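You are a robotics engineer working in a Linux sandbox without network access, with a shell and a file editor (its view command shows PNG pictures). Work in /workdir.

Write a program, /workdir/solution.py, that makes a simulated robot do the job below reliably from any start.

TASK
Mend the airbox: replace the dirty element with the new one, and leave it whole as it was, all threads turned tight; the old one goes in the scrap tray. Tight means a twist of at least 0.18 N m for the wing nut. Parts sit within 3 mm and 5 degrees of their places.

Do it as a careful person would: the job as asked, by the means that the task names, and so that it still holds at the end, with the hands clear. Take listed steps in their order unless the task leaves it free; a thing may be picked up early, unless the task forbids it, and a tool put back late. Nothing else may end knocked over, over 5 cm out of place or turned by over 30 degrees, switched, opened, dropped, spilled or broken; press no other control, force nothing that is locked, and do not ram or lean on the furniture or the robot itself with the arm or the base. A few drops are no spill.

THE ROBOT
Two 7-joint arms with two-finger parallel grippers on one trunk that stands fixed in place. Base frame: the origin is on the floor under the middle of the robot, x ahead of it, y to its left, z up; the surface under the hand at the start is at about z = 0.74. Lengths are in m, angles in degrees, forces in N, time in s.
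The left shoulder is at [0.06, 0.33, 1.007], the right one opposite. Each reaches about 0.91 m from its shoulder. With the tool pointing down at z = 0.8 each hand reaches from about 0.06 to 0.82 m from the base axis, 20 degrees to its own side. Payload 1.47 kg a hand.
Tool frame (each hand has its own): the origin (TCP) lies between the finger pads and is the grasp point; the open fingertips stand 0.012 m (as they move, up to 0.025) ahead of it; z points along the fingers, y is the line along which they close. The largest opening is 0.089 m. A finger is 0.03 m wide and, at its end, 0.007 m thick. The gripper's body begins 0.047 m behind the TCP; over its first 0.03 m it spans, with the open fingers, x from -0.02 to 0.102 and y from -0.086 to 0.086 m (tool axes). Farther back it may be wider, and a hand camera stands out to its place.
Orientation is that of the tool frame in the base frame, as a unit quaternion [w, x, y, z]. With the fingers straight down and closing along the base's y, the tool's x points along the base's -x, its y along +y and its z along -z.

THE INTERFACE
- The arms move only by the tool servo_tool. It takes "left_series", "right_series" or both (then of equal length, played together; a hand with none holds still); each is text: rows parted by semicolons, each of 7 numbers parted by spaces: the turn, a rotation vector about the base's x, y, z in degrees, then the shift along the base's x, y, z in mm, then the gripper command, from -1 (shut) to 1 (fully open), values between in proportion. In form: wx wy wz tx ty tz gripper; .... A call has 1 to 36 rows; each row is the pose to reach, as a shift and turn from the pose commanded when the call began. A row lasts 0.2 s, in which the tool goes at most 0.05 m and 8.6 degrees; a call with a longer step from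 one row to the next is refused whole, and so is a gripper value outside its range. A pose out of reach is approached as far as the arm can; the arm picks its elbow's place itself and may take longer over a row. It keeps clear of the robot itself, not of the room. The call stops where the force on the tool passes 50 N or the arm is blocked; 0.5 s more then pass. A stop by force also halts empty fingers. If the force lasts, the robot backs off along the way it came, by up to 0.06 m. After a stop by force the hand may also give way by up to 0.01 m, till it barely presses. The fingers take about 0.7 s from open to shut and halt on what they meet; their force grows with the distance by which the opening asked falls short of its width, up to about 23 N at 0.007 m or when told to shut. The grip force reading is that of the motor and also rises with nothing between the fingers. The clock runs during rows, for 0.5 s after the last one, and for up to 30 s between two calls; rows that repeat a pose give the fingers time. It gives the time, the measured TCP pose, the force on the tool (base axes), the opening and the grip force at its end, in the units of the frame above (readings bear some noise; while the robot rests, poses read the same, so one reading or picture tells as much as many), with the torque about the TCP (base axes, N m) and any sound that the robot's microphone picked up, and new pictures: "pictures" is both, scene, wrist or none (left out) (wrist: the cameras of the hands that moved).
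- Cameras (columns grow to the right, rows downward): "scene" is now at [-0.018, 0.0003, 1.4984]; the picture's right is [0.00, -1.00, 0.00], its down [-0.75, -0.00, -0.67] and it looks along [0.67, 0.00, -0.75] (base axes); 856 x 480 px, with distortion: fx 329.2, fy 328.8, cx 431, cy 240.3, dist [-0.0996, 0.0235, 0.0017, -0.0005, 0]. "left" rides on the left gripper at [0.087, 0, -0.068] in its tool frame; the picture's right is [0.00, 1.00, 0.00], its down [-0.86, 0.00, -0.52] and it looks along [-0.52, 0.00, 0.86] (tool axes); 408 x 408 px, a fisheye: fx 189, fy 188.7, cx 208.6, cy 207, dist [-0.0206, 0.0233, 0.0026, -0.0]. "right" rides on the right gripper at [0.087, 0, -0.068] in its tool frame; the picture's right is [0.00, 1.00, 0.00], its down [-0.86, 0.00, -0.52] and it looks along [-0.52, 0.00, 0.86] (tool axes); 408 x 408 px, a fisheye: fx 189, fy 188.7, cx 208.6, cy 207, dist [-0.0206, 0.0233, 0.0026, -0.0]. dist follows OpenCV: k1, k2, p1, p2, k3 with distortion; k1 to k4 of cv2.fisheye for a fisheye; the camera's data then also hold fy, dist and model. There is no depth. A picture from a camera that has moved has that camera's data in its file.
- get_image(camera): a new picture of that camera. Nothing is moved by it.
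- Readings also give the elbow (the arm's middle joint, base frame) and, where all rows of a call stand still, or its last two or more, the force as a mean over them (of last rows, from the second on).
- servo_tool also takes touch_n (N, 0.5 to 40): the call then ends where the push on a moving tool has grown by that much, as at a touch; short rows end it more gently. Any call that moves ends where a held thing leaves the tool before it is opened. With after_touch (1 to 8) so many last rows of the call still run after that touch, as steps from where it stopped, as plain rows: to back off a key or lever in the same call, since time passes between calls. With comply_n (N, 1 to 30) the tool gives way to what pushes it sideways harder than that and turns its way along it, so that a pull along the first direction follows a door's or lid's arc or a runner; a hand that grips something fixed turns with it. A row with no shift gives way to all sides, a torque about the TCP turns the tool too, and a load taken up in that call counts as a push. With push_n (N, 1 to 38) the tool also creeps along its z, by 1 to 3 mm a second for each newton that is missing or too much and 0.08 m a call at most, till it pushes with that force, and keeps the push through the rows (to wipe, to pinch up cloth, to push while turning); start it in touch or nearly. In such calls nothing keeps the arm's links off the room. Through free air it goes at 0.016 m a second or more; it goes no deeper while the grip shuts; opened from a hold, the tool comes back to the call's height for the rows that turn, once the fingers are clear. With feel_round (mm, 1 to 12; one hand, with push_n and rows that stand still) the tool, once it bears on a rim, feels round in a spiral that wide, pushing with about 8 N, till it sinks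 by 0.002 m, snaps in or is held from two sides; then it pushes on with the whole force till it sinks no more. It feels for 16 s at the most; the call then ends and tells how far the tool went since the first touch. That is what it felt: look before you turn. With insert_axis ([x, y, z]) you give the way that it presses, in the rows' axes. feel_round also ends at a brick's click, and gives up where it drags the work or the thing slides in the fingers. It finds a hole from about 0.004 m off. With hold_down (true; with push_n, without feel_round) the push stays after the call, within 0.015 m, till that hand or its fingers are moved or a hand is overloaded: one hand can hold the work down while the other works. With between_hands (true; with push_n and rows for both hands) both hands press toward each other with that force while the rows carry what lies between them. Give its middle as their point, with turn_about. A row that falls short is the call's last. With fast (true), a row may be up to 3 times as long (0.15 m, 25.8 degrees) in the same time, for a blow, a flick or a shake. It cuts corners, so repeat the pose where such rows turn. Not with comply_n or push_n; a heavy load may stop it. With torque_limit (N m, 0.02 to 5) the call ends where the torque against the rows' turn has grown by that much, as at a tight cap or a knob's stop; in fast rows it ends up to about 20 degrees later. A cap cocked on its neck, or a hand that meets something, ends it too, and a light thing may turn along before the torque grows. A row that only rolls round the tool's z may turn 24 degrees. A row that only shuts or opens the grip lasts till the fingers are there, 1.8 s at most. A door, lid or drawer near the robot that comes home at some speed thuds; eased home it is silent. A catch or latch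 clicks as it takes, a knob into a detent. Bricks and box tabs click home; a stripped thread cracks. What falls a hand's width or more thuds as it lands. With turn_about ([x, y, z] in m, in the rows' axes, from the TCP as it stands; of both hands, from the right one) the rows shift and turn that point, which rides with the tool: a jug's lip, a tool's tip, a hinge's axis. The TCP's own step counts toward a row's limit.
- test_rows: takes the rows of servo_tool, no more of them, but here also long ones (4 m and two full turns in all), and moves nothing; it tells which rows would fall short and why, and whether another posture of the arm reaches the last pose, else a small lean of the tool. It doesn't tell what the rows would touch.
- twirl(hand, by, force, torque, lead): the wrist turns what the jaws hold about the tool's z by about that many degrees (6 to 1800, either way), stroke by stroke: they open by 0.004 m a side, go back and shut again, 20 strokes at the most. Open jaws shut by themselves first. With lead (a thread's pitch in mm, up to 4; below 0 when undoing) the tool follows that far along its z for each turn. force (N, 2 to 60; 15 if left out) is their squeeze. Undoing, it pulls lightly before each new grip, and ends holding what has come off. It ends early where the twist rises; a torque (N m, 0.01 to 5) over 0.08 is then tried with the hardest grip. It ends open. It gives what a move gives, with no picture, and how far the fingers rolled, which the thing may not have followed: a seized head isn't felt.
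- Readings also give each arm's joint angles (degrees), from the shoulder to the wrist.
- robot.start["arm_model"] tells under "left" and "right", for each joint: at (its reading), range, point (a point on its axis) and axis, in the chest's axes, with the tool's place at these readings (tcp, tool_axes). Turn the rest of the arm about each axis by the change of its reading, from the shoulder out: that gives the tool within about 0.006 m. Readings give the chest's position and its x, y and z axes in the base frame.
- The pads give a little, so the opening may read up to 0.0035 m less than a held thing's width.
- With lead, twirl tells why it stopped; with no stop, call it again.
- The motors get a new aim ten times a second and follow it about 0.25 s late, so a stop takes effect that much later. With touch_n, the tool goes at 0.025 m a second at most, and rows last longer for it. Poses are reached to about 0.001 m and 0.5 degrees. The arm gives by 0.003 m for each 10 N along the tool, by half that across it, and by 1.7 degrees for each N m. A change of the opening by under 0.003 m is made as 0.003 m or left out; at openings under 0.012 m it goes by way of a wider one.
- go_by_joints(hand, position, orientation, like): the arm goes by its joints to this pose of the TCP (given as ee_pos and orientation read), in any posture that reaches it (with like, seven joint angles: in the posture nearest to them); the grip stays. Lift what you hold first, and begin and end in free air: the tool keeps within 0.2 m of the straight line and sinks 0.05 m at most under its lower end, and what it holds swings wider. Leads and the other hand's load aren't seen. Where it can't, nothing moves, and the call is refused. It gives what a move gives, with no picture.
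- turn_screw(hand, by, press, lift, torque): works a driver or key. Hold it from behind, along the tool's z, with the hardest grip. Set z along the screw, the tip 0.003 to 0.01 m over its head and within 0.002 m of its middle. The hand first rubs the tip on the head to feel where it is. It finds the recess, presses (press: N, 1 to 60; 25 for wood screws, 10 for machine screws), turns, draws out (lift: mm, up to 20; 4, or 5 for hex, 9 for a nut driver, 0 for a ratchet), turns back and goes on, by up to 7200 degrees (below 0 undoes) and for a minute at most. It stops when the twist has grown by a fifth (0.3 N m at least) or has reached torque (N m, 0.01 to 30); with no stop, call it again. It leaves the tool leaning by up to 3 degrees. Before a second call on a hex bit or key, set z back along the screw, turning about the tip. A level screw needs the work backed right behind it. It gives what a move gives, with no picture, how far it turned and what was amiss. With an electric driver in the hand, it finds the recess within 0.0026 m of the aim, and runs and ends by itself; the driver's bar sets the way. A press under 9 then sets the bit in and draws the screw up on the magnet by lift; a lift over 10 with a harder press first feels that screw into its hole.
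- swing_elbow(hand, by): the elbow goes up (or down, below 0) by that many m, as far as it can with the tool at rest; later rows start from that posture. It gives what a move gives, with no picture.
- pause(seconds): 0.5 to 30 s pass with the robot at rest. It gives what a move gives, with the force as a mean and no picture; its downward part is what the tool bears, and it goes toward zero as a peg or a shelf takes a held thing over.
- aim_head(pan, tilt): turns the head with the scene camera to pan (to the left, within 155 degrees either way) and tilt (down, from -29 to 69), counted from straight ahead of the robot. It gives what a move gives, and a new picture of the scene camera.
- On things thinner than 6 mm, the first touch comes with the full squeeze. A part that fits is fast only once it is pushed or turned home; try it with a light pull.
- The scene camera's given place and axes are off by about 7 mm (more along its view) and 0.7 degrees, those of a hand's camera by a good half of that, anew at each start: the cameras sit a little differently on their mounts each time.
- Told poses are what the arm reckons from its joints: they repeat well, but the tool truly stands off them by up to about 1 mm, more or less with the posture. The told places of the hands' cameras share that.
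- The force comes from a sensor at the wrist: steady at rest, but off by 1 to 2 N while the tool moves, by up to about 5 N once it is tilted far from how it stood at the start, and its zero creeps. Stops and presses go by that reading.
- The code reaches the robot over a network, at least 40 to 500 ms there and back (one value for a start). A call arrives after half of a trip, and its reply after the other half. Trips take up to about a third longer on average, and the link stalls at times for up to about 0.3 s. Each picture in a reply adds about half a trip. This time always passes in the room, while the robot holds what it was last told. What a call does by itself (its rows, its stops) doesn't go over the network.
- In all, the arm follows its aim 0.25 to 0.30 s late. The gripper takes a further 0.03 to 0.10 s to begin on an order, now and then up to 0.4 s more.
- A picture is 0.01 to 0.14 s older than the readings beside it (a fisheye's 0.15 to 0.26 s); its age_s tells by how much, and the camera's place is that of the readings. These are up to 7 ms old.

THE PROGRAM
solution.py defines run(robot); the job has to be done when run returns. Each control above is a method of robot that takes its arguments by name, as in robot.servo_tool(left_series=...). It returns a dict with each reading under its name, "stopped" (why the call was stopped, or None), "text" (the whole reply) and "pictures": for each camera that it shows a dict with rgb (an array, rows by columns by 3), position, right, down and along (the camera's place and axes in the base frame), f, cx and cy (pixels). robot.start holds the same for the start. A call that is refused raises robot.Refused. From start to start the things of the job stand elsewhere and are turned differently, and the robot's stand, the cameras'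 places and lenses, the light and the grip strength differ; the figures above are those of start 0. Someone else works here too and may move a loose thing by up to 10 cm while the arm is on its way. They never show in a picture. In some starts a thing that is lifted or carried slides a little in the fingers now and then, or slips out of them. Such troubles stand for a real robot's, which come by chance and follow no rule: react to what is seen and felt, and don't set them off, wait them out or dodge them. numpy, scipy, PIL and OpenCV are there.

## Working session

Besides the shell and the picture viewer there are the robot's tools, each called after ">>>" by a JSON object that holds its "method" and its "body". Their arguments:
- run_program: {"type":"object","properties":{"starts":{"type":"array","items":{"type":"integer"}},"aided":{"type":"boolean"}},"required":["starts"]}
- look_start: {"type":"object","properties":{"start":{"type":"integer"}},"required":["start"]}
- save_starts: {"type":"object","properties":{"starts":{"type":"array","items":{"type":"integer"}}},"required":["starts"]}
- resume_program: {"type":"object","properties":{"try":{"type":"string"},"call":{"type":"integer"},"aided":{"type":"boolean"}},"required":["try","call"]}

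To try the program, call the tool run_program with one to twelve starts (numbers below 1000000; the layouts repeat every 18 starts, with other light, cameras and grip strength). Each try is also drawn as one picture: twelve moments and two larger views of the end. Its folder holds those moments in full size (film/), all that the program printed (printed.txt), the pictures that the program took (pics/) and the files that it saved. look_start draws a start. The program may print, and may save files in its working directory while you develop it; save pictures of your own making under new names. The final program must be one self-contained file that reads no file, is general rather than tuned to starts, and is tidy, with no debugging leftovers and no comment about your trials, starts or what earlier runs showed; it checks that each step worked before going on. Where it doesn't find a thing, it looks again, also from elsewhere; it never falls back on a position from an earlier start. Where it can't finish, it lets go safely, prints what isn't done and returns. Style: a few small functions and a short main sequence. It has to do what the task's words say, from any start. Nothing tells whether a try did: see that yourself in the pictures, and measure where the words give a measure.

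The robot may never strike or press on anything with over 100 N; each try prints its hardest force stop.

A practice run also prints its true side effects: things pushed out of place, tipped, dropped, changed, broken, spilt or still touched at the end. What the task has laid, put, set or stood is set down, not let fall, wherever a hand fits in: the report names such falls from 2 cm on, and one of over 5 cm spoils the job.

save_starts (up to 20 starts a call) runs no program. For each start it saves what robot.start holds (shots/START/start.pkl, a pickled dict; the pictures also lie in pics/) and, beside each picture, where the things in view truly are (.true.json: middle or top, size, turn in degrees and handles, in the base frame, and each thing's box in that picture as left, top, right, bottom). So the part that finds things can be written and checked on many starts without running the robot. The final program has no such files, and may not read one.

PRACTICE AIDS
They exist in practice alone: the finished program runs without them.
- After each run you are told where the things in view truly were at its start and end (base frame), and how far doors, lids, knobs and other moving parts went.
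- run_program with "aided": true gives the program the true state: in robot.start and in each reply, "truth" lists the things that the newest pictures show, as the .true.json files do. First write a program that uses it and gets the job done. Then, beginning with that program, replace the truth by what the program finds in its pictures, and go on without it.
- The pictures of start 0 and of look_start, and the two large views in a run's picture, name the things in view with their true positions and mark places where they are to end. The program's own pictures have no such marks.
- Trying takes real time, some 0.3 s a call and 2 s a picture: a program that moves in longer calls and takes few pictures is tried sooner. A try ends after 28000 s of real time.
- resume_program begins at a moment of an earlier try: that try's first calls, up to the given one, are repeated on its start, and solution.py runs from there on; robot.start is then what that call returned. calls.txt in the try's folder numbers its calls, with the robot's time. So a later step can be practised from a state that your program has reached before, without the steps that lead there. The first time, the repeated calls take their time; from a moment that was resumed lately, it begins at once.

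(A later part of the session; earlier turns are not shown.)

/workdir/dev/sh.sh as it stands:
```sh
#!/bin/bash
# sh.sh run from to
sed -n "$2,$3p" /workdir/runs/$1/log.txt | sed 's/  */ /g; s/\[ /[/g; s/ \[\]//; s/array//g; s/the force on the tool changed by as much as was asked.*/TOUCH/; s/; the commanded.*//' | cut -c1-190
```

```bash
cd /workdir; dev/sh.sh 012_start4 110 232 | sed 's/ F \[[^]]*\]//; s/ J7 [-0-9.]*//'; echo ...; dev/sh.sh 012_start4 268 286
```

```text
312 l [575.6 49.9 894.6] yaw 68 op 3.8 Tz 0.04 nut z 0.867 yaw -112.0 
318 l [575.9 50.4 895. ] yaw 240 op 3.8 Tz 0.02 nut z 0.868 yaw 60.0 
319 l [576. 50.5 900.2] yaw 240 op 3.8 Tz 0.01 nut z 0.873 yaw 60.0 
321 l [576.1 50.2 930.1] yaw 240 op 3.8 Tz 0.02 HELD wing nut err [-1. -0.6 -0.6] tilt 1 nut z 0.902 yaw 60.0 
324 l [374.2 230.6 930.3] yaw 150 op 3.8 Tz 0.01 HELD wing nut err [-0.3 -0.3 -1.8] tilt 1 nut z 0.901 yaw -30.0 
326 l [375.7 231.2 810.5] yaw 150 op 3.8 Tz 0.01 HELD wing nut err [-0.9 -0.2 -1. ] tilt 0 nut z 0.782 yaw -30.0 
330 l [375.2 231.3 779.6] yaw 150 op 3.8 Tz 0.01 ['touch_n'] HELD wing nut err [-1.4 -0.3 -1.1] tilt 0 nut z 0.751 yaw -30.0 13 (left hand): TOUCH
331 l [375.2 231.3 779.6] yaw 150 op 25.0 Tz 0.01 nut z 0.75 yaw -30.0 
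334 l [374.7 231.2 930.2] yaw 150 op 25.0 Tz 0.0 nut z 0.75 yaw -30.0 
337 l [375.6 231. 930.4] yaw 73 op 58.9 Tz 0.02 nut z 0.75 yaw -30.0 
 SEE wing nut False reach 0.003 [375.4 231.3 741.6] lean 0.0 ang 240 ('err', ([1.4, 0.3, 2.1]), -30.0, 0)
 SEE wing nut False reach 0.07 [375.4 231.3 741.6] lean 0.0 ang 240 ('err', ([1.4, 0.3, 2.1]), -30.0, 0)
 SEE wing nut True reach 0.16 [374.7 232.4 739.9] lean 0.0 ang 150 ('err', ([0.7, 1.4, 0.4]), -30.0, 0)
STEP remove_lid [([575.8, 50.2, 739.9]), ([575.3, 49.6, 739.9])] [374.7 232.4 739.9]
340 l [575.7 49.8 930.6] yaw 61 op 58.9 Tz 0.02 
 SEE lid True reach 0.16 [575.9 50.6 828.4] lean 0.3 ang 0 ('err', ([0.9, 0.6, 1.4]), -90.0, 0)
342 l [575.4 51.1 930.2] yaw 62 op 58.9 Tz 0.02 
343 l [576. 50.6 908.7] yaw 61 op 58.9 Tz 0.01 
 SEE lid True reach 0.012 [576. 50.5 827.9] lean 0.2 ang 0 ('err', ([1. , 0.5, 0.9]), -90.0, 0)
347 l [576. 50.4 862.6] yaw 61 op 58.9 Tz 0.02 ['touch_n'] 
 SEE lid True reach 0.012 [575.8 50.6 828.2] lean 0.4 ang 0 ('err', ([0.8, 0.6, 1.2]), -90.0, 0)
348 l [576. 50.3 862.5] yaw 61 op 39.0 Tz 0.0 
 SEE lid True reach 0.012 [575.8 50.7 828.2] lean 0.4 ang 0 ('err', ([0.8, 0.7, 1.2]), -90.0, 0)
351 l [576.2 49.9 929.8] yaw 61 op 39.0 Tz 0.01 HELD lid err [-1. -0.6 -1.5] tilt 0 
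354 l [378.6 -25.3 929.6] yaw 42 op 39.0 Tz 0.01 HELD lid err [-0.7 -0.3 -1.3] tilt 0 
356 l [379.9 -25.7 808.2] yaw 42 op 39.0 Tz 0.01 HELD lid err [-0.7 0.2 -0.9] tilt 0 
359 l [380.1 -24.9 775.3] yaw 42 op 39.0 Tz 0.01 ['touch_n'] HELD lid err [-1.2 -0.7 -1. ] tilt 0 13 (left hand): TOUCH
360 l [380.2 -25. 775.5] yaw 42 op 59.5 Tz 0.01 
363 l [380. -25.2 930.1] yaw 42 op 59.5 Tz 0.01 
364 l [379.7 -24.4 929.6] yaw 42 op 59.5 Tz 0.01 
 SEE lid True reach 0.16 [380.4 -24.4 740.2] lean 0.1 ang 0 ('err', ([1.4, 0.6, 0.2]), -109.0, 0)
STEP scrap_element [([575.8, 50.2, 739.9]), ([575.3, 49.6, 739.9])] [374.7 232.4 739.9]
367 l [380. -24.5 1030. ] yaw 42 op 59.5 Tz 0.01 
371 l [330. 470. 1030.] yaw 60 op 89.0 Tz 0.02 
375 r [527.8 15.6 1030.2] yaw -53 op 42.2 Tz 0.01 
377 r [526.7 15. 930.1] yaw -53 op 42.2 Tz 0.01 
 SEE dirty element True reach 0.16 [575.8 50.2 783. ] lean 1.2 ang 0 ('err', ([0.8, 0.2, -1. ]), -90.0, 0)
379 r [526.8 15.1 930.4] yaw -53 op 42.2 Tz 0.0 
381 r [527.1 13.8 877.7] yaw -54 op 42.2 Tz 0.0 
 SEE dirty element True reach 0.012 [575.2 50.3 783.1] lean 1.1 ang 0 ('err', ([0.2, 0.3, -0.9]), -90.0, 0)
384 r [525.6 15.1 832.9] yaw -53 op 42.2 Tz 0.01 ['touch_n'] 
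 SEE dirty element True reach 0.012 [574.8 49.8 783.5] lean 0.7 ang 0 ('err', ([-0.2, -0.2, -0.5]), -90.0, 0)
386 r [526. 15. 833.1] yaw -54 op 21.1 Tz -0.04 
 SEE dirty element True reach 0.012 [573. 49.8 783.4] lean 0.7 ang 0 ('err', ([-0. , -0.2, -0.6]), -89.0, 0)
388 r [525.3 15.4 930.1] yaw -53 op 21.1 Tz 0.01 HELD dirty element err [1. -0.5 0.6] tilt 0 
391 r [589.4 -205. 929.6] yaw -77 op 21.1 Tz 0.01 HELD dirty element err [0.6 0.2 0.9] tilt 0 
 SEE scrap tray True reach 0.16 [595. -210. 739.9] lean 0.0 ang 0 ('err', ([0. , -0. , -0.1]), -90.0, 0)
393 r [537.8 -222.2 929.5] yaw -77 op 21.1 Tz 0.01 HELD dirty element err [0.3 0.4 0.3] tilt 0 
395 r [538.2 -222.6 827.3] yaw -77 op 21.1 Tz 0.01 HELD dirty element err [0.8 0.3 0.3] tilt 0 
399 r [538. -223.4 793.3] yaw -77 op 21.1 Tz 0.01 ['touch_n'] HELD dirty element err [-0. 0.1 0.3] tilt 0 13 (right hand): TOUCH
400 r [538. -223.4 793.3] yaw -77 op 42.2 Tz 0.01 
402 r [537.9 -223.6 929.9] yaw -77 op 42.2 Tz 0.01 
404 r [537.2 -222.5 929.7] yaw -77 op 42.2 Tz 0.01 
 SEE dirty element True reach 0.16 [595.8 -210.4 742.9] lean 0.9 ang 0 ('err', ([0.8, -0.4, -1.1]), -112.0, 0)
406 r [594. -210.2 930.2] yaw -77 op 21.1 Tz 0.01 
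 SEE scrap tray True reach 0.16 [598. -210. 739.9] lean 0.0 ang 0 ('err', ([3. , -0. , -0.1]), -90.0, 0)
STEP fit [([575.8, 50.2, 739.9]), ([575.3, 49.6, 739.9])] [374.7 232.4 739.9]
408 r [594.6 -210.6 1030. ] yaw -77 op 21.8 Tz 0.0 
411 r [329. -470.3 1030.2] yaw -60 op 89.0 Tz 0.0 
414 l [461.5 418.9 1030.1] yaw 103 op 41.9 Tz 0.02 
416 l [461.8 419. 930.1] yaw 103 op 41.9 Tz 0.01 
 SEE new element True reach 0.16 [512. 424.1 740.2] lean 0.2 ang 0 ('err', ([0. , 1.1, 0.2]), -97.0, 0)
418 l [454.1 411.8 929.7] yaw 101 op 41.9 Tz 0.02 
419 l [453. 411.9 836.3] yaw 101 op 41.9 Tz 0.02 
 SEE new element True reach 0.012 [512.4 423.9 740.1] lean 0.2 ang 0 ('err', ([0.4, 0.9, 0.1]), -97.0, 0)
423 l [454.6 411.5 791.8] yaw 102 op 41.9 Tz 0.02 ['touch_n'] 
 SEE new element True reach 0.012 [512.2 424.3 739.9] lean 0.3 ang 0 ('err', ([0.2, 1.3, -0.1]), -97.0, 0)
425 l [454.5 411.6 791.8] yaw 102 op 21.8 Tz 0.03 
 SEE new element True reach 0.012 [512. 423.1 739.9] lean 0.2 ang 0 ('err', ([-0. , 1.1, -0.1]), -97.0, 0)
428 l [454.3 411.8 929.7] yaw 102 op 21.8 Tz 0.0 HELD new element err [0.2 -1.2 0.3] tilt 0 
431 l [524.8 79.1 929.8] yaw 62 op 21.8 Tz 0.02 HELD new element err [-1.2 -0.3 -0.2] tilt 0 
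433 l [524.4 79.3 868.2] yaw 61 op 21.8 Tz 0.01 HELD new element err [-1.4 -1.3 -2.3] tilt 0 
436 l [524.7 78.5 838.6] yaw 61 op 21.8 Tz 0.0 ['touch_n'] HELD new element err [-0.8 -1.4 -2.9] tilt 0 13 (left hand): TOUCH
454 l [525.6 82.5 838.5] yaw 59 op 21.8 Tz -0.01 ['push_n', 'feel_round'] HELD new element err [-1.5 -1. -2.4] tilt 0 
456 l [525.5 82.5 838.4] yaw 59 op 42.9 Tz 0.02 
458 l [524.8 82.8 928.5] yaw 59 op 42.9 Tz 0.01 
459 l [523. 80.1 930.5] yaw 62 op 42.9 Tz 0.01 
 SEE new element True reach 0.16 [575.2 52. 784.3] lean 0.2 ang 0 ('err', ([1.2, 1. , 0.3]), -139.0, 0)
STEP fit [([575.8, 50.2, 739.9]), ([575.3, 49.6, 739.9])] [374.7 232.4 739.9]
462 l [380. -23.9 929.5] yaw 42 op 60.2 Tz 0.01 
 SEE lid True reach 0.16 [380.3 -24.5 740.1] lean 0.3 ang 0 ('err', ([1.3, 0.5, 0.1]), -109.0, 0)
464 l [380.5 -24.6 929.4] yaw 42 op 60.2 Tz 0.02 
466 l [379.4 -24.2 820.7] yaw 42 op 60.2 Tz 0.02 
 SEE lid True reach 0.012 [379.9 -24.4 740.6] lean 0.1 ang 0 ('err', ([0.9, 0.6, 0.6]), -109.0, 0)
469 l [380.1 -24.3 775.6] yaw 42 op 60.2 Tz 0.02 ['touch_n'] 
 SEE lid True reach 0.012 [380.1 -24.7 741. ] lean 0.4 ang 0 ('err', ([1.1, 0.3, 1. ]), -109.0, 0)
471 l [380.2 -24.2 775.7] yaw 42 op 39.0 Tz 0.01 
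 SEE lid True reach 0.012 [379.7 -24.1 740.9] lean 0.4 ang 0 ('err', ([0.7, -0.1, 0.9]), -109.0, 0)
474 l [380.6 -24.7 929.8] yaw 42 op 39.0 Tz 0.01 HELD lid err [-0. 0.3 -1. ] tilt 1 
476 l [576.2 50.7 929.2] yaw 61 op 39.0 Tz 0.01 HELD lid err [-0.5 -0.6 -1.4] tilt 0 
478 l [575.8 49.9 895.2] yaw 61 op 39.0 Tz 0.02 HELD lid err [-0.1 -0.1 -1.4] tilt 0 
481 l [576.6 49.9 869.7] yaw 61 op 39.0 Tz 0.01 ['touch_n'] HELD lid err [-0.2 -0.8 -0.9] tilt 0 11 (left hand): TOUCH
488 l [575.9 51. 860.1] yaw 61 op 39.0 Tz 0.04 ['push_n', 'feel_round'] HELD lid err [-1.3 -1. 1.7] tilt 0 3 (left hand): it sank and bears again, or is held from 
489 l [575.9 51. 860.1] yaw 61 op 59.5 Tz 0.01 
491 l [575.6 50.9 930.3] yaw 61 op 59.5 Tz 0.01 
492 l [575.6 50.9 930.1] yaw 61 op 59.5 Tz 0.0 
 SEE lid True reach 0.16 [575.2 50.9 827.9] lean 0.3 ang 0 ('err', ([1.2, 0.9, 0.9]), -90.0, 0)
STEP fasten_nut [([575.8, 50.2, 739.9]), ([575.3, 49.6, 739.9])] [374.7 232.4 739.9]
496 l [374.3 233. 929.7] yaw 73 op 59.5 Tz 0.02 nut z 0.75 yaw -30.0 
 SEE wing nut False reach 0.003 [374.7 232.4 739.9] lean 0.0 ang 150 ('err', ([0.7, 1.4, 0.4]), -30.0, 0)
 SEE wing nut False reach 0.07 [374.7 232.4 739.9] lean 0.0 ang 150 ('err', ([0.7, 1.4, 0.4]), -30.0, 0)
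 SEE wing nut True reach 0.16 [374.9 232.3 739.9] lean 0.0 ang 150 ('err', ([0.9, 1.3, 0.4]), -30.0, 0)
498 l [374.9 232. 929.7] yaw 60 op 59.5 Tz 0.01 nut z 0.75 yaw -30.0 
500 l [374.4 232.4 812.9] yaw 60 op 59.5 Tz 0.02 nut z 0.75 yaw -30.0 
 SEE wing nut True reach 0.012 [374.8 232.4 739.9] lean 0.0 ang 152 ('err', ([0.8, 1.4, 0.4]), -30.0, 0)
503 l [375.1 232.3 768.1] yaw 62 op 59.5 Tz 0.01 ['touch_n'] nut z 0.75 yaw -30.0 
 SEE wing nut True reach 0.012 [375.1 232.4 739.9] lean 0.0 ang 158 ('err', ([1.1, 1.4, 0.4]), -30.0, 0)
506 l [375.1 232.4 768.2] yaw 62 op 38.1 Tz 0.0 nut z 0.751 yaw -30.0 
 SEE wing nut True reach 0.012 [374.3 232.8 739.9] lean 0.0 ang 156 ('err', ([0.3, 1.8, -0.6]), -30.0, 1)
509 l [375. 232.2 930.6] yaw 62 op 38.1 Tz 0.0 HELD wing nut err [-1.5 -1.9 -3.8] tilt 0 nut z 0.909 yaw -28.0 
515 l [576.1 50.8 930. ] yaw 240 op 38.1 Tz 0.01 HELD wing nut err [-0.7 1.7 -4.2] tilt 0 nut z 0.908 yaw 150.0 
516 l [574.5 51.5 918.1] yaw 240 op 38.1 Tz 0.02 HELD wing nut err [-1.1 1.9 -4.3] tilt 0 nut z 0.896 yaw 150.0 
519 l [575.1 49.7 892.9] yaw 240 op 38.1 Tz 0.01 ['touch_n'] HELD wing nut err [-0.8 1.8 -4.1] tilt 0 nut z 0.871 yaw 150.0 11 (left hand): TOUCH
537 l [575.7 48.6 889.6] yaw 241 op 38.1 Tz 0.02 ['push_n', 'feel_round'] HELD wing nut err [-1.6 1.6 -4.8] tilt 0 nut z 0.867 yaw 151.0 
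543 l [576.7 51.3 888.6] yaw 61 op 38.1 Tz 0.02 HELD wing nut err [-1.1 -1.7 -3.8] tilt 0 nut z 0.867 yaw -29.0 
544 l [576.7 51.3 888.6] yaw 61 op 38.1 Tz 0.0 HELD wing nut err [-1.1 -1.7 -3.8] tilt 0 nut z 0.867 yaw -29.0 
546 l [575.8 48.8 890.6] yaw 61 op 58.9 Tz 0.01 nut z 0.867 yaw -29.0 
547 l [575.3 48.4 930. ] yaw 60 op 58.9 Tz 0.02 nut z 0.867 yaw -29.0 
550 l [576. 50. 929.9] yaw 110 op 58.9 Tz 0.02 nut z 0.867 yaw -29.0 
553 l [575.8 50.5 929.7] yaw 170 op 58.9 Tz 0.01 nut z 0.867 yaw -29.0 
555 l [576. 50.6 894.9] yaw 152 op 58.9 Tz 0.01 nut z 0.867 yaw -29.0 
556 l [575.9 50.3 894.9] yaw 152 op 3.8 Tz 0.01 nut z 0.867 yaw -28.0 
560 l [576.1 50.5 894.6] yaw 60 op 3.8 Tz 0.04 ['torque_limit'] nut z 0.867 yaw -120.0 
...
692 l [575.8 49.9 889.8] yaw 60 op 3.8 F [-0.5 0.6 -0.6] Tz 0.01 J7 -57.3 ['torque_limit'] nut z 0.862 yaw 60.0 
694 l [575.9 49.9 889.9] yaw 60 op 58.9 F [0. 0.7 -0.6] Tz 0.01 J7 -57.3 nut z 0.862 yaw 60.0 
699 l [576.6 50.7 889.2] yaw 240 op 58.9 F [-0.3 1. -0.9] Tz 0.01 J7 112.3 nut z 0.862 yaw 60.0 
701 l [576.5 50.9 889.6] yaw 240 op 3.8 F [-1. 1.6 -1.2] Tz 0.0 J7 112.3 nut z 0.862 yaw 60.0 
707 l [575.5 49. 889.1] yaw 60 op 3.8 F [-1.5 -1.8 -0.8] Tz 0.04 J7 -58.0 ['torque_limit'] nut z 0.862 yaw -120.0 
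708 l [576.4 50.4 889. ] yaw 60 op 58.9 F [-0.1 0.8 -0.8] Tz 0.02 J7 -58.1 nut z 0.862 yaw -120.0 
714 l [576.3 50.1 888.9] yaw 240 op 58.9 F [-0.8 0.4 -0.4] Tz 0.01 J7 112.2 nut z 0.862 yaw -120.0 
715 l [576.1 49.9 888.9] yaw 240 op 3.8 F [-0.2 0.2 -0.7] Tz 0.01 J7 112.2 nut z 0.862 yaw -120.0 
719 l [575.9 50.2 888.5] yaw 139 op 3.8 F [-0.1 1.9 -0.1] Tz -0.19 J7 18.1 ['torque_limit'] nut z 0.861 yaw 139.0 17 (left hand): the torque grew by the amount asked
720 l [575.9 50.3 888.5] yaw 137 op 3.8 F [-0.8 1.5 -0.2] Tz 0.23 J7 16.5 nut z 0.861 yaw 138.0 
721 l [575.9 50.3 888.5] yaw 135 op 4.5 F [-1.4 1.3 -0.7] Tz 0.29 J7 14.1 nut z 0.861 yaw 135.0 
722 l [576. 50.3 888.5] yaw 132 op 4.5 F [-1. 2. -0.6] Tz 0.35 J7 11.7 nut z 0.861 yaw 133.0 
723 l [576. 50.3 888.5] yaw 130 op 4.5 F [0.7 -0.6 -0.3] Tz 0.44 J7 9.7 nut z 0.861 yaw 131.0 
725 l [575.9 50.3 888.5] yaw 129 op 25.0 F [-0.2 0.7 -0.4] Tz 0.01 J7 8.7 nut z 0.861 yaw 131.0 
STEP withdraw [([576.1, 50.1, 739.9]), ([575.3, 49.6, 739.9])] [576.1 50.1 850.9]
726 l [575.4 50.8 929.9] yaw 129 op 25.0 F [-0.5 0.7 -1.1] Tz 0.01 J7 7.0 nut z 0.861 yaw 131.0 
728 l [575.8 50.3 1030.1] yaw 129 op 25.0 F [-0.3 1.1 -0.7] Tz 0.01 J7 3.0 nut z 0.861 yaw 131.0 
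732 l [329.2 470.1 1029.7] yaw 60 op 89.0 F [0.2 0.8 -0.8] Tz 0.01 J7 -83.4 
```

```bash
cd /workdir; grep -n 'STEP\|MISHAP' runs/012_start1/log.txt | cut -c1-60; n=$(grep -n 'MISHAP the lid' runs/012_start1/log.txt | cut -d: -f1); dev/sh.sh 012_start1 $((n-8)) $((n+6)); n=$(grep -n 'MISHAP the wing nut has' runs/012_start1/log.txt | cut -d: -f1); dev/sh.sh 012_start1 $((n-5)) $((n+22)); tail -12 runs/012_start1/log.txt | cut -c1-150
```

```text
1:STEP survey [array([  0.,   0., 740.]), array([  0.,   0.,
21:STEP remove_nut [array([ 624.8, -101.4,  740.2]), array([
52:MISHAP stopped in row 6 (right hand): the held thing left
107:STEP remove_lid [array([ 624.8, -101.4,  740.2]), array(
117:MISHAP the lid slipped out of the fingers
137:STEP scrap_element [array([ 624.8, -101.4,  740.2]), arr
159:STEP fit [array([ 624.8, -101.4,  740.2]), array([624.7,
179:STEP fit [array([ 624.8, -101.4,  740.2]), array([624.7,
198:STEP fasten_nut [array([ 624.8, -101.4,  740.2]), array(
206:MISHAP the wing nut has moved
282:STEP withdraw [array([ 624.8, -101.4,  740.2]), array([6
 SEE lid True reach 0.16 [624.4 -100.4 827.3] lean 0.4 ang 0 ('err', ([-0.6, -0.4, 0.3]), -90.0, 0)
304 r [624.4 -100.4 930.4] yaw -68 op 58.8 F [0.1 0.1 -0.2] Tz 0.0 J7 -106.5 
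305 r [625.2 -100. 907.3] yaw -68 op 58.8 F [0.4 0.3 -0.1] Tz 0.0 J7 -107.3 
 SEE lid True reach 0.012 [624.3 -100.1 827.3] lean 0.2 ang 0 ('err', ([-0.7, -0.1, 0.3]), -90.0, 0)
308 r [624.4 -101. 862. ] yaw -68 op 58.8 F [0.1 0.2 -0.3] Tz -0.01 J7 -109.0 ['touch_n'] 
 SEE lid True reach 0.012 [624.3 -99.5 827.7] lean 0.2 ang 0 ('err', ([-0.7, 0.5, 0.7]), -90.0, 0)
310 r [624.5 -100.7 862.3] yaw -68 op 39.6 F [0.1 0.4 -0.2] Tz 0.0 J7 -109.0 
 SEE lid True reach 0.012 [623.5 -99.8 827.6] lean 0.1 ang 0 ('err', ([-0.5, 0.2, 0.6]), -90.0, 0)
MISHAP the lid slipped out of the fingers
313 r [623.9 -100.8 929.4] yaw -68 op 0.0 F [0. 0.4 -0.1] Tz -0.01 J7 -106.6 HELD lid err [2. -0.8 -67.7] tilt 0 5 (right hand): the held thing left the tool
314 r [624.2 -100.8 929.3] yaw -68 op 20.9 F [0.2 0.2 -0.1] Tz -0.02 J7 -106.6 
315 r [623.1 -100.5 930.6] yaw -68 op 60.1 F [0. 0.5 -0.3] Tz -0.01 J7 -106.5 
 SEE lid True reach 0.16 [624. -100.4 826.9] lean 0.4 ang 0 ('err', ([-1. , 0.6, -0.1]), -91.0, 0)
317 r [623.3 -99.7 930.3] yaw -68 op 60.1 F [-0.2 0.1 -0.2] Tz -0.01 J7 -106.3 
318 r [624.8 -100.6 907. ] yaw -68 op 60.1 F [0.2 0.3 -0.1] Tz -0.01 J7 -106.7 
 SEE wing nut False reach 0.07 [405.7 59.5 740.2] lean 0.0 ang 30 ('err', ([-1.3, 0.5, 0.7]), -150.0, 0)
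 SEE wing nut True reach 0.16 [405.9 59.6 740.2] lean 0.0 ang 30 ('err', ([-1.1, 0.6, 0.7]), -150.0, 0)
454 r [407. 60. 930.6] yaw -60 op 60.1 F [0.1 0.1 0.2] Tz 0.0 J7 -84.5 nut z 0.75 yaw -150.0 
456 r [405.4 58.9 812.7] yaw -60 op 60.3 F [0.4 0.4 0.1] Tz 0.0 J7 -92.8 
 SEE wing nut False reach 0.012 [405.9 59.6 740.2] lean 0.0 ang 30 ('err', ([25.9, -47.4, 0.7]), -150.0, 0)
MISHAP the wing nut has moved
459 r [405.4 59.7 930.7] yaw -60 op 60.1 F [0. 0.3 -0.4] Tz -0.01 J7 -84.4 
460 r [405.5 59.5 930.8] yaw -41 op 60.1 F [0.3 0.4 0.2] Tz 0.0 J7 -101.3 
 SEE wing nut False reach 0.003 [405.9 59.6 740.2] lean 0.0 ang 30 ('err', ([25.9, -47.4, 0.7]), -150.0, 0)
 SEE wing nut False reach 0.07 [405.9 59.6 740.2] lean 0.0 ang 30 ('err', ([25.9, -47.4, 0.7]), -150.0, 0)
 SEE wing nut True reach 0.16 [379.5 107.4 740.2] lean 0.0 ang 32 ('err', ([-0.5, 0.4, 0.7]), -150.0, 0)
462 r [379.2 108.1 931. ] yaw -58 op 60.1 F [0.2 0.2 -0.2] Tz -0.01 J7 -82.0 nut z 0.75 yaw -150.0 
464 r [379.7 106.6 812.1] yaw -58 op 60.1 F [-0.1 0.3 -0.2] Tz 0.0 J7 -89.4 nut z 0.75 yaw -150.0 
 SEE wing nut True reach 0.012 [379.5 107.6 740.2] lean 0.0 ang 30 ('err', ([-0.5, 0.6, 0.7]), -150.0, 0)
468 r [379.5 107.4 769.1] yaw -60 op 60.1 F [0. 0.5 0. ] Tz 0.0 J7 -89.5 ['touch_n'] nut z 0.75 yaw -150.0 
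 SEE wing nut True reach 0.012 [379.2 107.7 740.2] lean 0.0 ang 30 ('err', ([-0.8, 0.7, 0.7]), -150.0, 0)
470 r [379.6 107.5 769.1] yaw -60 op 37.7 F [0. 0.5 0.1] Tz 0.0 J7 -89.5 nut z 0.751 yaw -150.0 
 SEE wing nut True reach 0.012 [379. 107.4 740.2] lean 0.0 ang 38 ('err', ([-1. , 0.4, -0.3]), -150.0, 1)
473 r [379.9 107.5 930.4] yaw -60 op 37.7 F [0.1 0.3 -0.2] Tz -0.01 J7 -80.1 HELD wing nut err [0.4 -0.4 0. ] tilt 1 nut z 0.912 yaw -150.0 
476 r [624.7 -99.8 929.9] yaw -60 op 37.7 F [-0.2 0.2 0. ] Tz -0.01 J7 -115.4 HELD wing nut err [0.7 -0.1 0.5] tilt 1 nut z 0.912 yaw -150.0 
477 r [625.7 -99.8 919.3] yaw -60 op 37.7 F [0.2 0.2 0. ] Tz -0.01 J7 -115.6 HELD wing nut err [0.7 -0.1 0.1] tilt 1 nut z 0.901 yaw -150.0 
480 r [624.9 -99.4 886.2] yaw -60 op 37.7 F [0.5 0.4 0.3] Tz -0.02 J7 -116.3 ['touch_n'] HELD wing nut err [0.6 -0.5 -0.8] tilt 0 nut z 0.867 yaw -150.0 13 (right hand): TOUCH
498 r [623.9 -99.9 886. ] yaw -56 op 37.7 F [10.9 9.7 1.1] Tz 0.0 J7 -118.7 ['push_n', 'feel_round'] HELD wing nut err [1.4 0. 0.4] tilt 1 nut z 0.868 yaw -146.0 
504 r [623.7 -98.9 885. ] yaw -236 op 37.9 F [14. 12. 2.1] Tz 0.03 J7 48.8 HELD wing nut err [0.2 -1.6 0.4] tilt 0 nut z 0.867 yaw 36.0 
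505 r [623.7 -99. 885. ] yaw -236 op 37.9 F [18.7 12.5 -6.3] Tz 0.04 J7 48.9 HELD wing nut err [0.2 -1.5 0.4] tilt 0 nut z 0.867 yaw 36.0 
507 r [623.8 -98.9 885. ] yaw -236 op 58.8 F [0.2 0.4 -0.1] Tz 0.0 J7 49.0 nut z 0.867 yaw 36.0 
509 r [620.3 -108. 931.5] yaw -236 op 58.8 F [0. 0.1 -0.1] Tz 0.0 J7 51.2 nut z 0.867 yaw 36.0 
513 r [624. -99.1 932. ] yaw -110 op 58.8 F [0.1 0.4 -0.1] Tz -0.01 J7 -66.6 nut z 0.867 yaw 36.0 
675 r [ 624.8 -100.   889.4] yaw -60 op 59.2 F [ 0.1  0.2 -0.1] Tz -0.01 J7 -115.2 []  nut z 0.862 yaw -60.0  
677 r [ 625.1 -100.   889.4] yaw -60 op 4.1 F [ 0.2  0.3 -0.1] Tz -0.01 J7 -115.2 []  nut z 0.862 yaw -60.0  
681 r [ 624.7 -100.1  889.1] yaw -161 op 4.1 F [-0.3  0.6  0.3] Tz -0.18 J7 -21.6 ['torque_limit']  nut z 0.861 yaw -161.0 16 (right hand): the torque
682 r [ 624.7 -100.1  889.1] yaw -162 op 4.1 F [0.5 0.1 0.2] Tz 0.24 J7 -20.1 []  nut z 0.861 yaw -162.0  
683 r [ 624.7 -100.1  889.1] yaw -165 op 4.3 F [ 1.7  0.  -0.2] Tz 0.34 J7 -17.7 []  nut z 0.861 yaw -164.0  
684 r [ 624.7 -100.   889.1] yaw -167 op 4.3 F [-1.3 -0.2  0.2] Tz 0.35 J7 -15.2 []  nut z 0.861 yaw -167.0  
685 r [ 624.7 -100.   889.1] yaw -170 op 4.3 F [-0.3  0.1  0.8] Tz 0.41 J7 -13.0 []  nut z 0.861 yaw -169.0  
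686 r [ 624.7 -100.   889.1] yaw -171 op 24.8 F [-0.1  0.2  0. ] Tz -0.01 J7 -12.0 []  nut z 0.861 yaw -169.0  
STEP withdraw [array([ 624.8, -101.4,  740.2]), array([624.9, -99.8, 740.2])]  [624.9 -99.8 851.2]
688 r [ 624.7 -100.2  930.1] yaw -171 op 24.8 F [ 0.   0.5 -0.4] Tz -0.01 J7 -10.7 []  nut z 0.861 yaw -169.0  
690 r [ 624.8  -99.8 1030.5] yaw -171 op 24.8 F [ 0.2  0.2 -0.1] Tz -0.01 J7 -6.8 []  nut z 0.861 yaw -169.0  
694 r [ 329.4 -470.3 1030.7] yaw -60 op 88.8 F [0.2 0.1 0.2] Tz -0.02 J7 -157.4 []   
```

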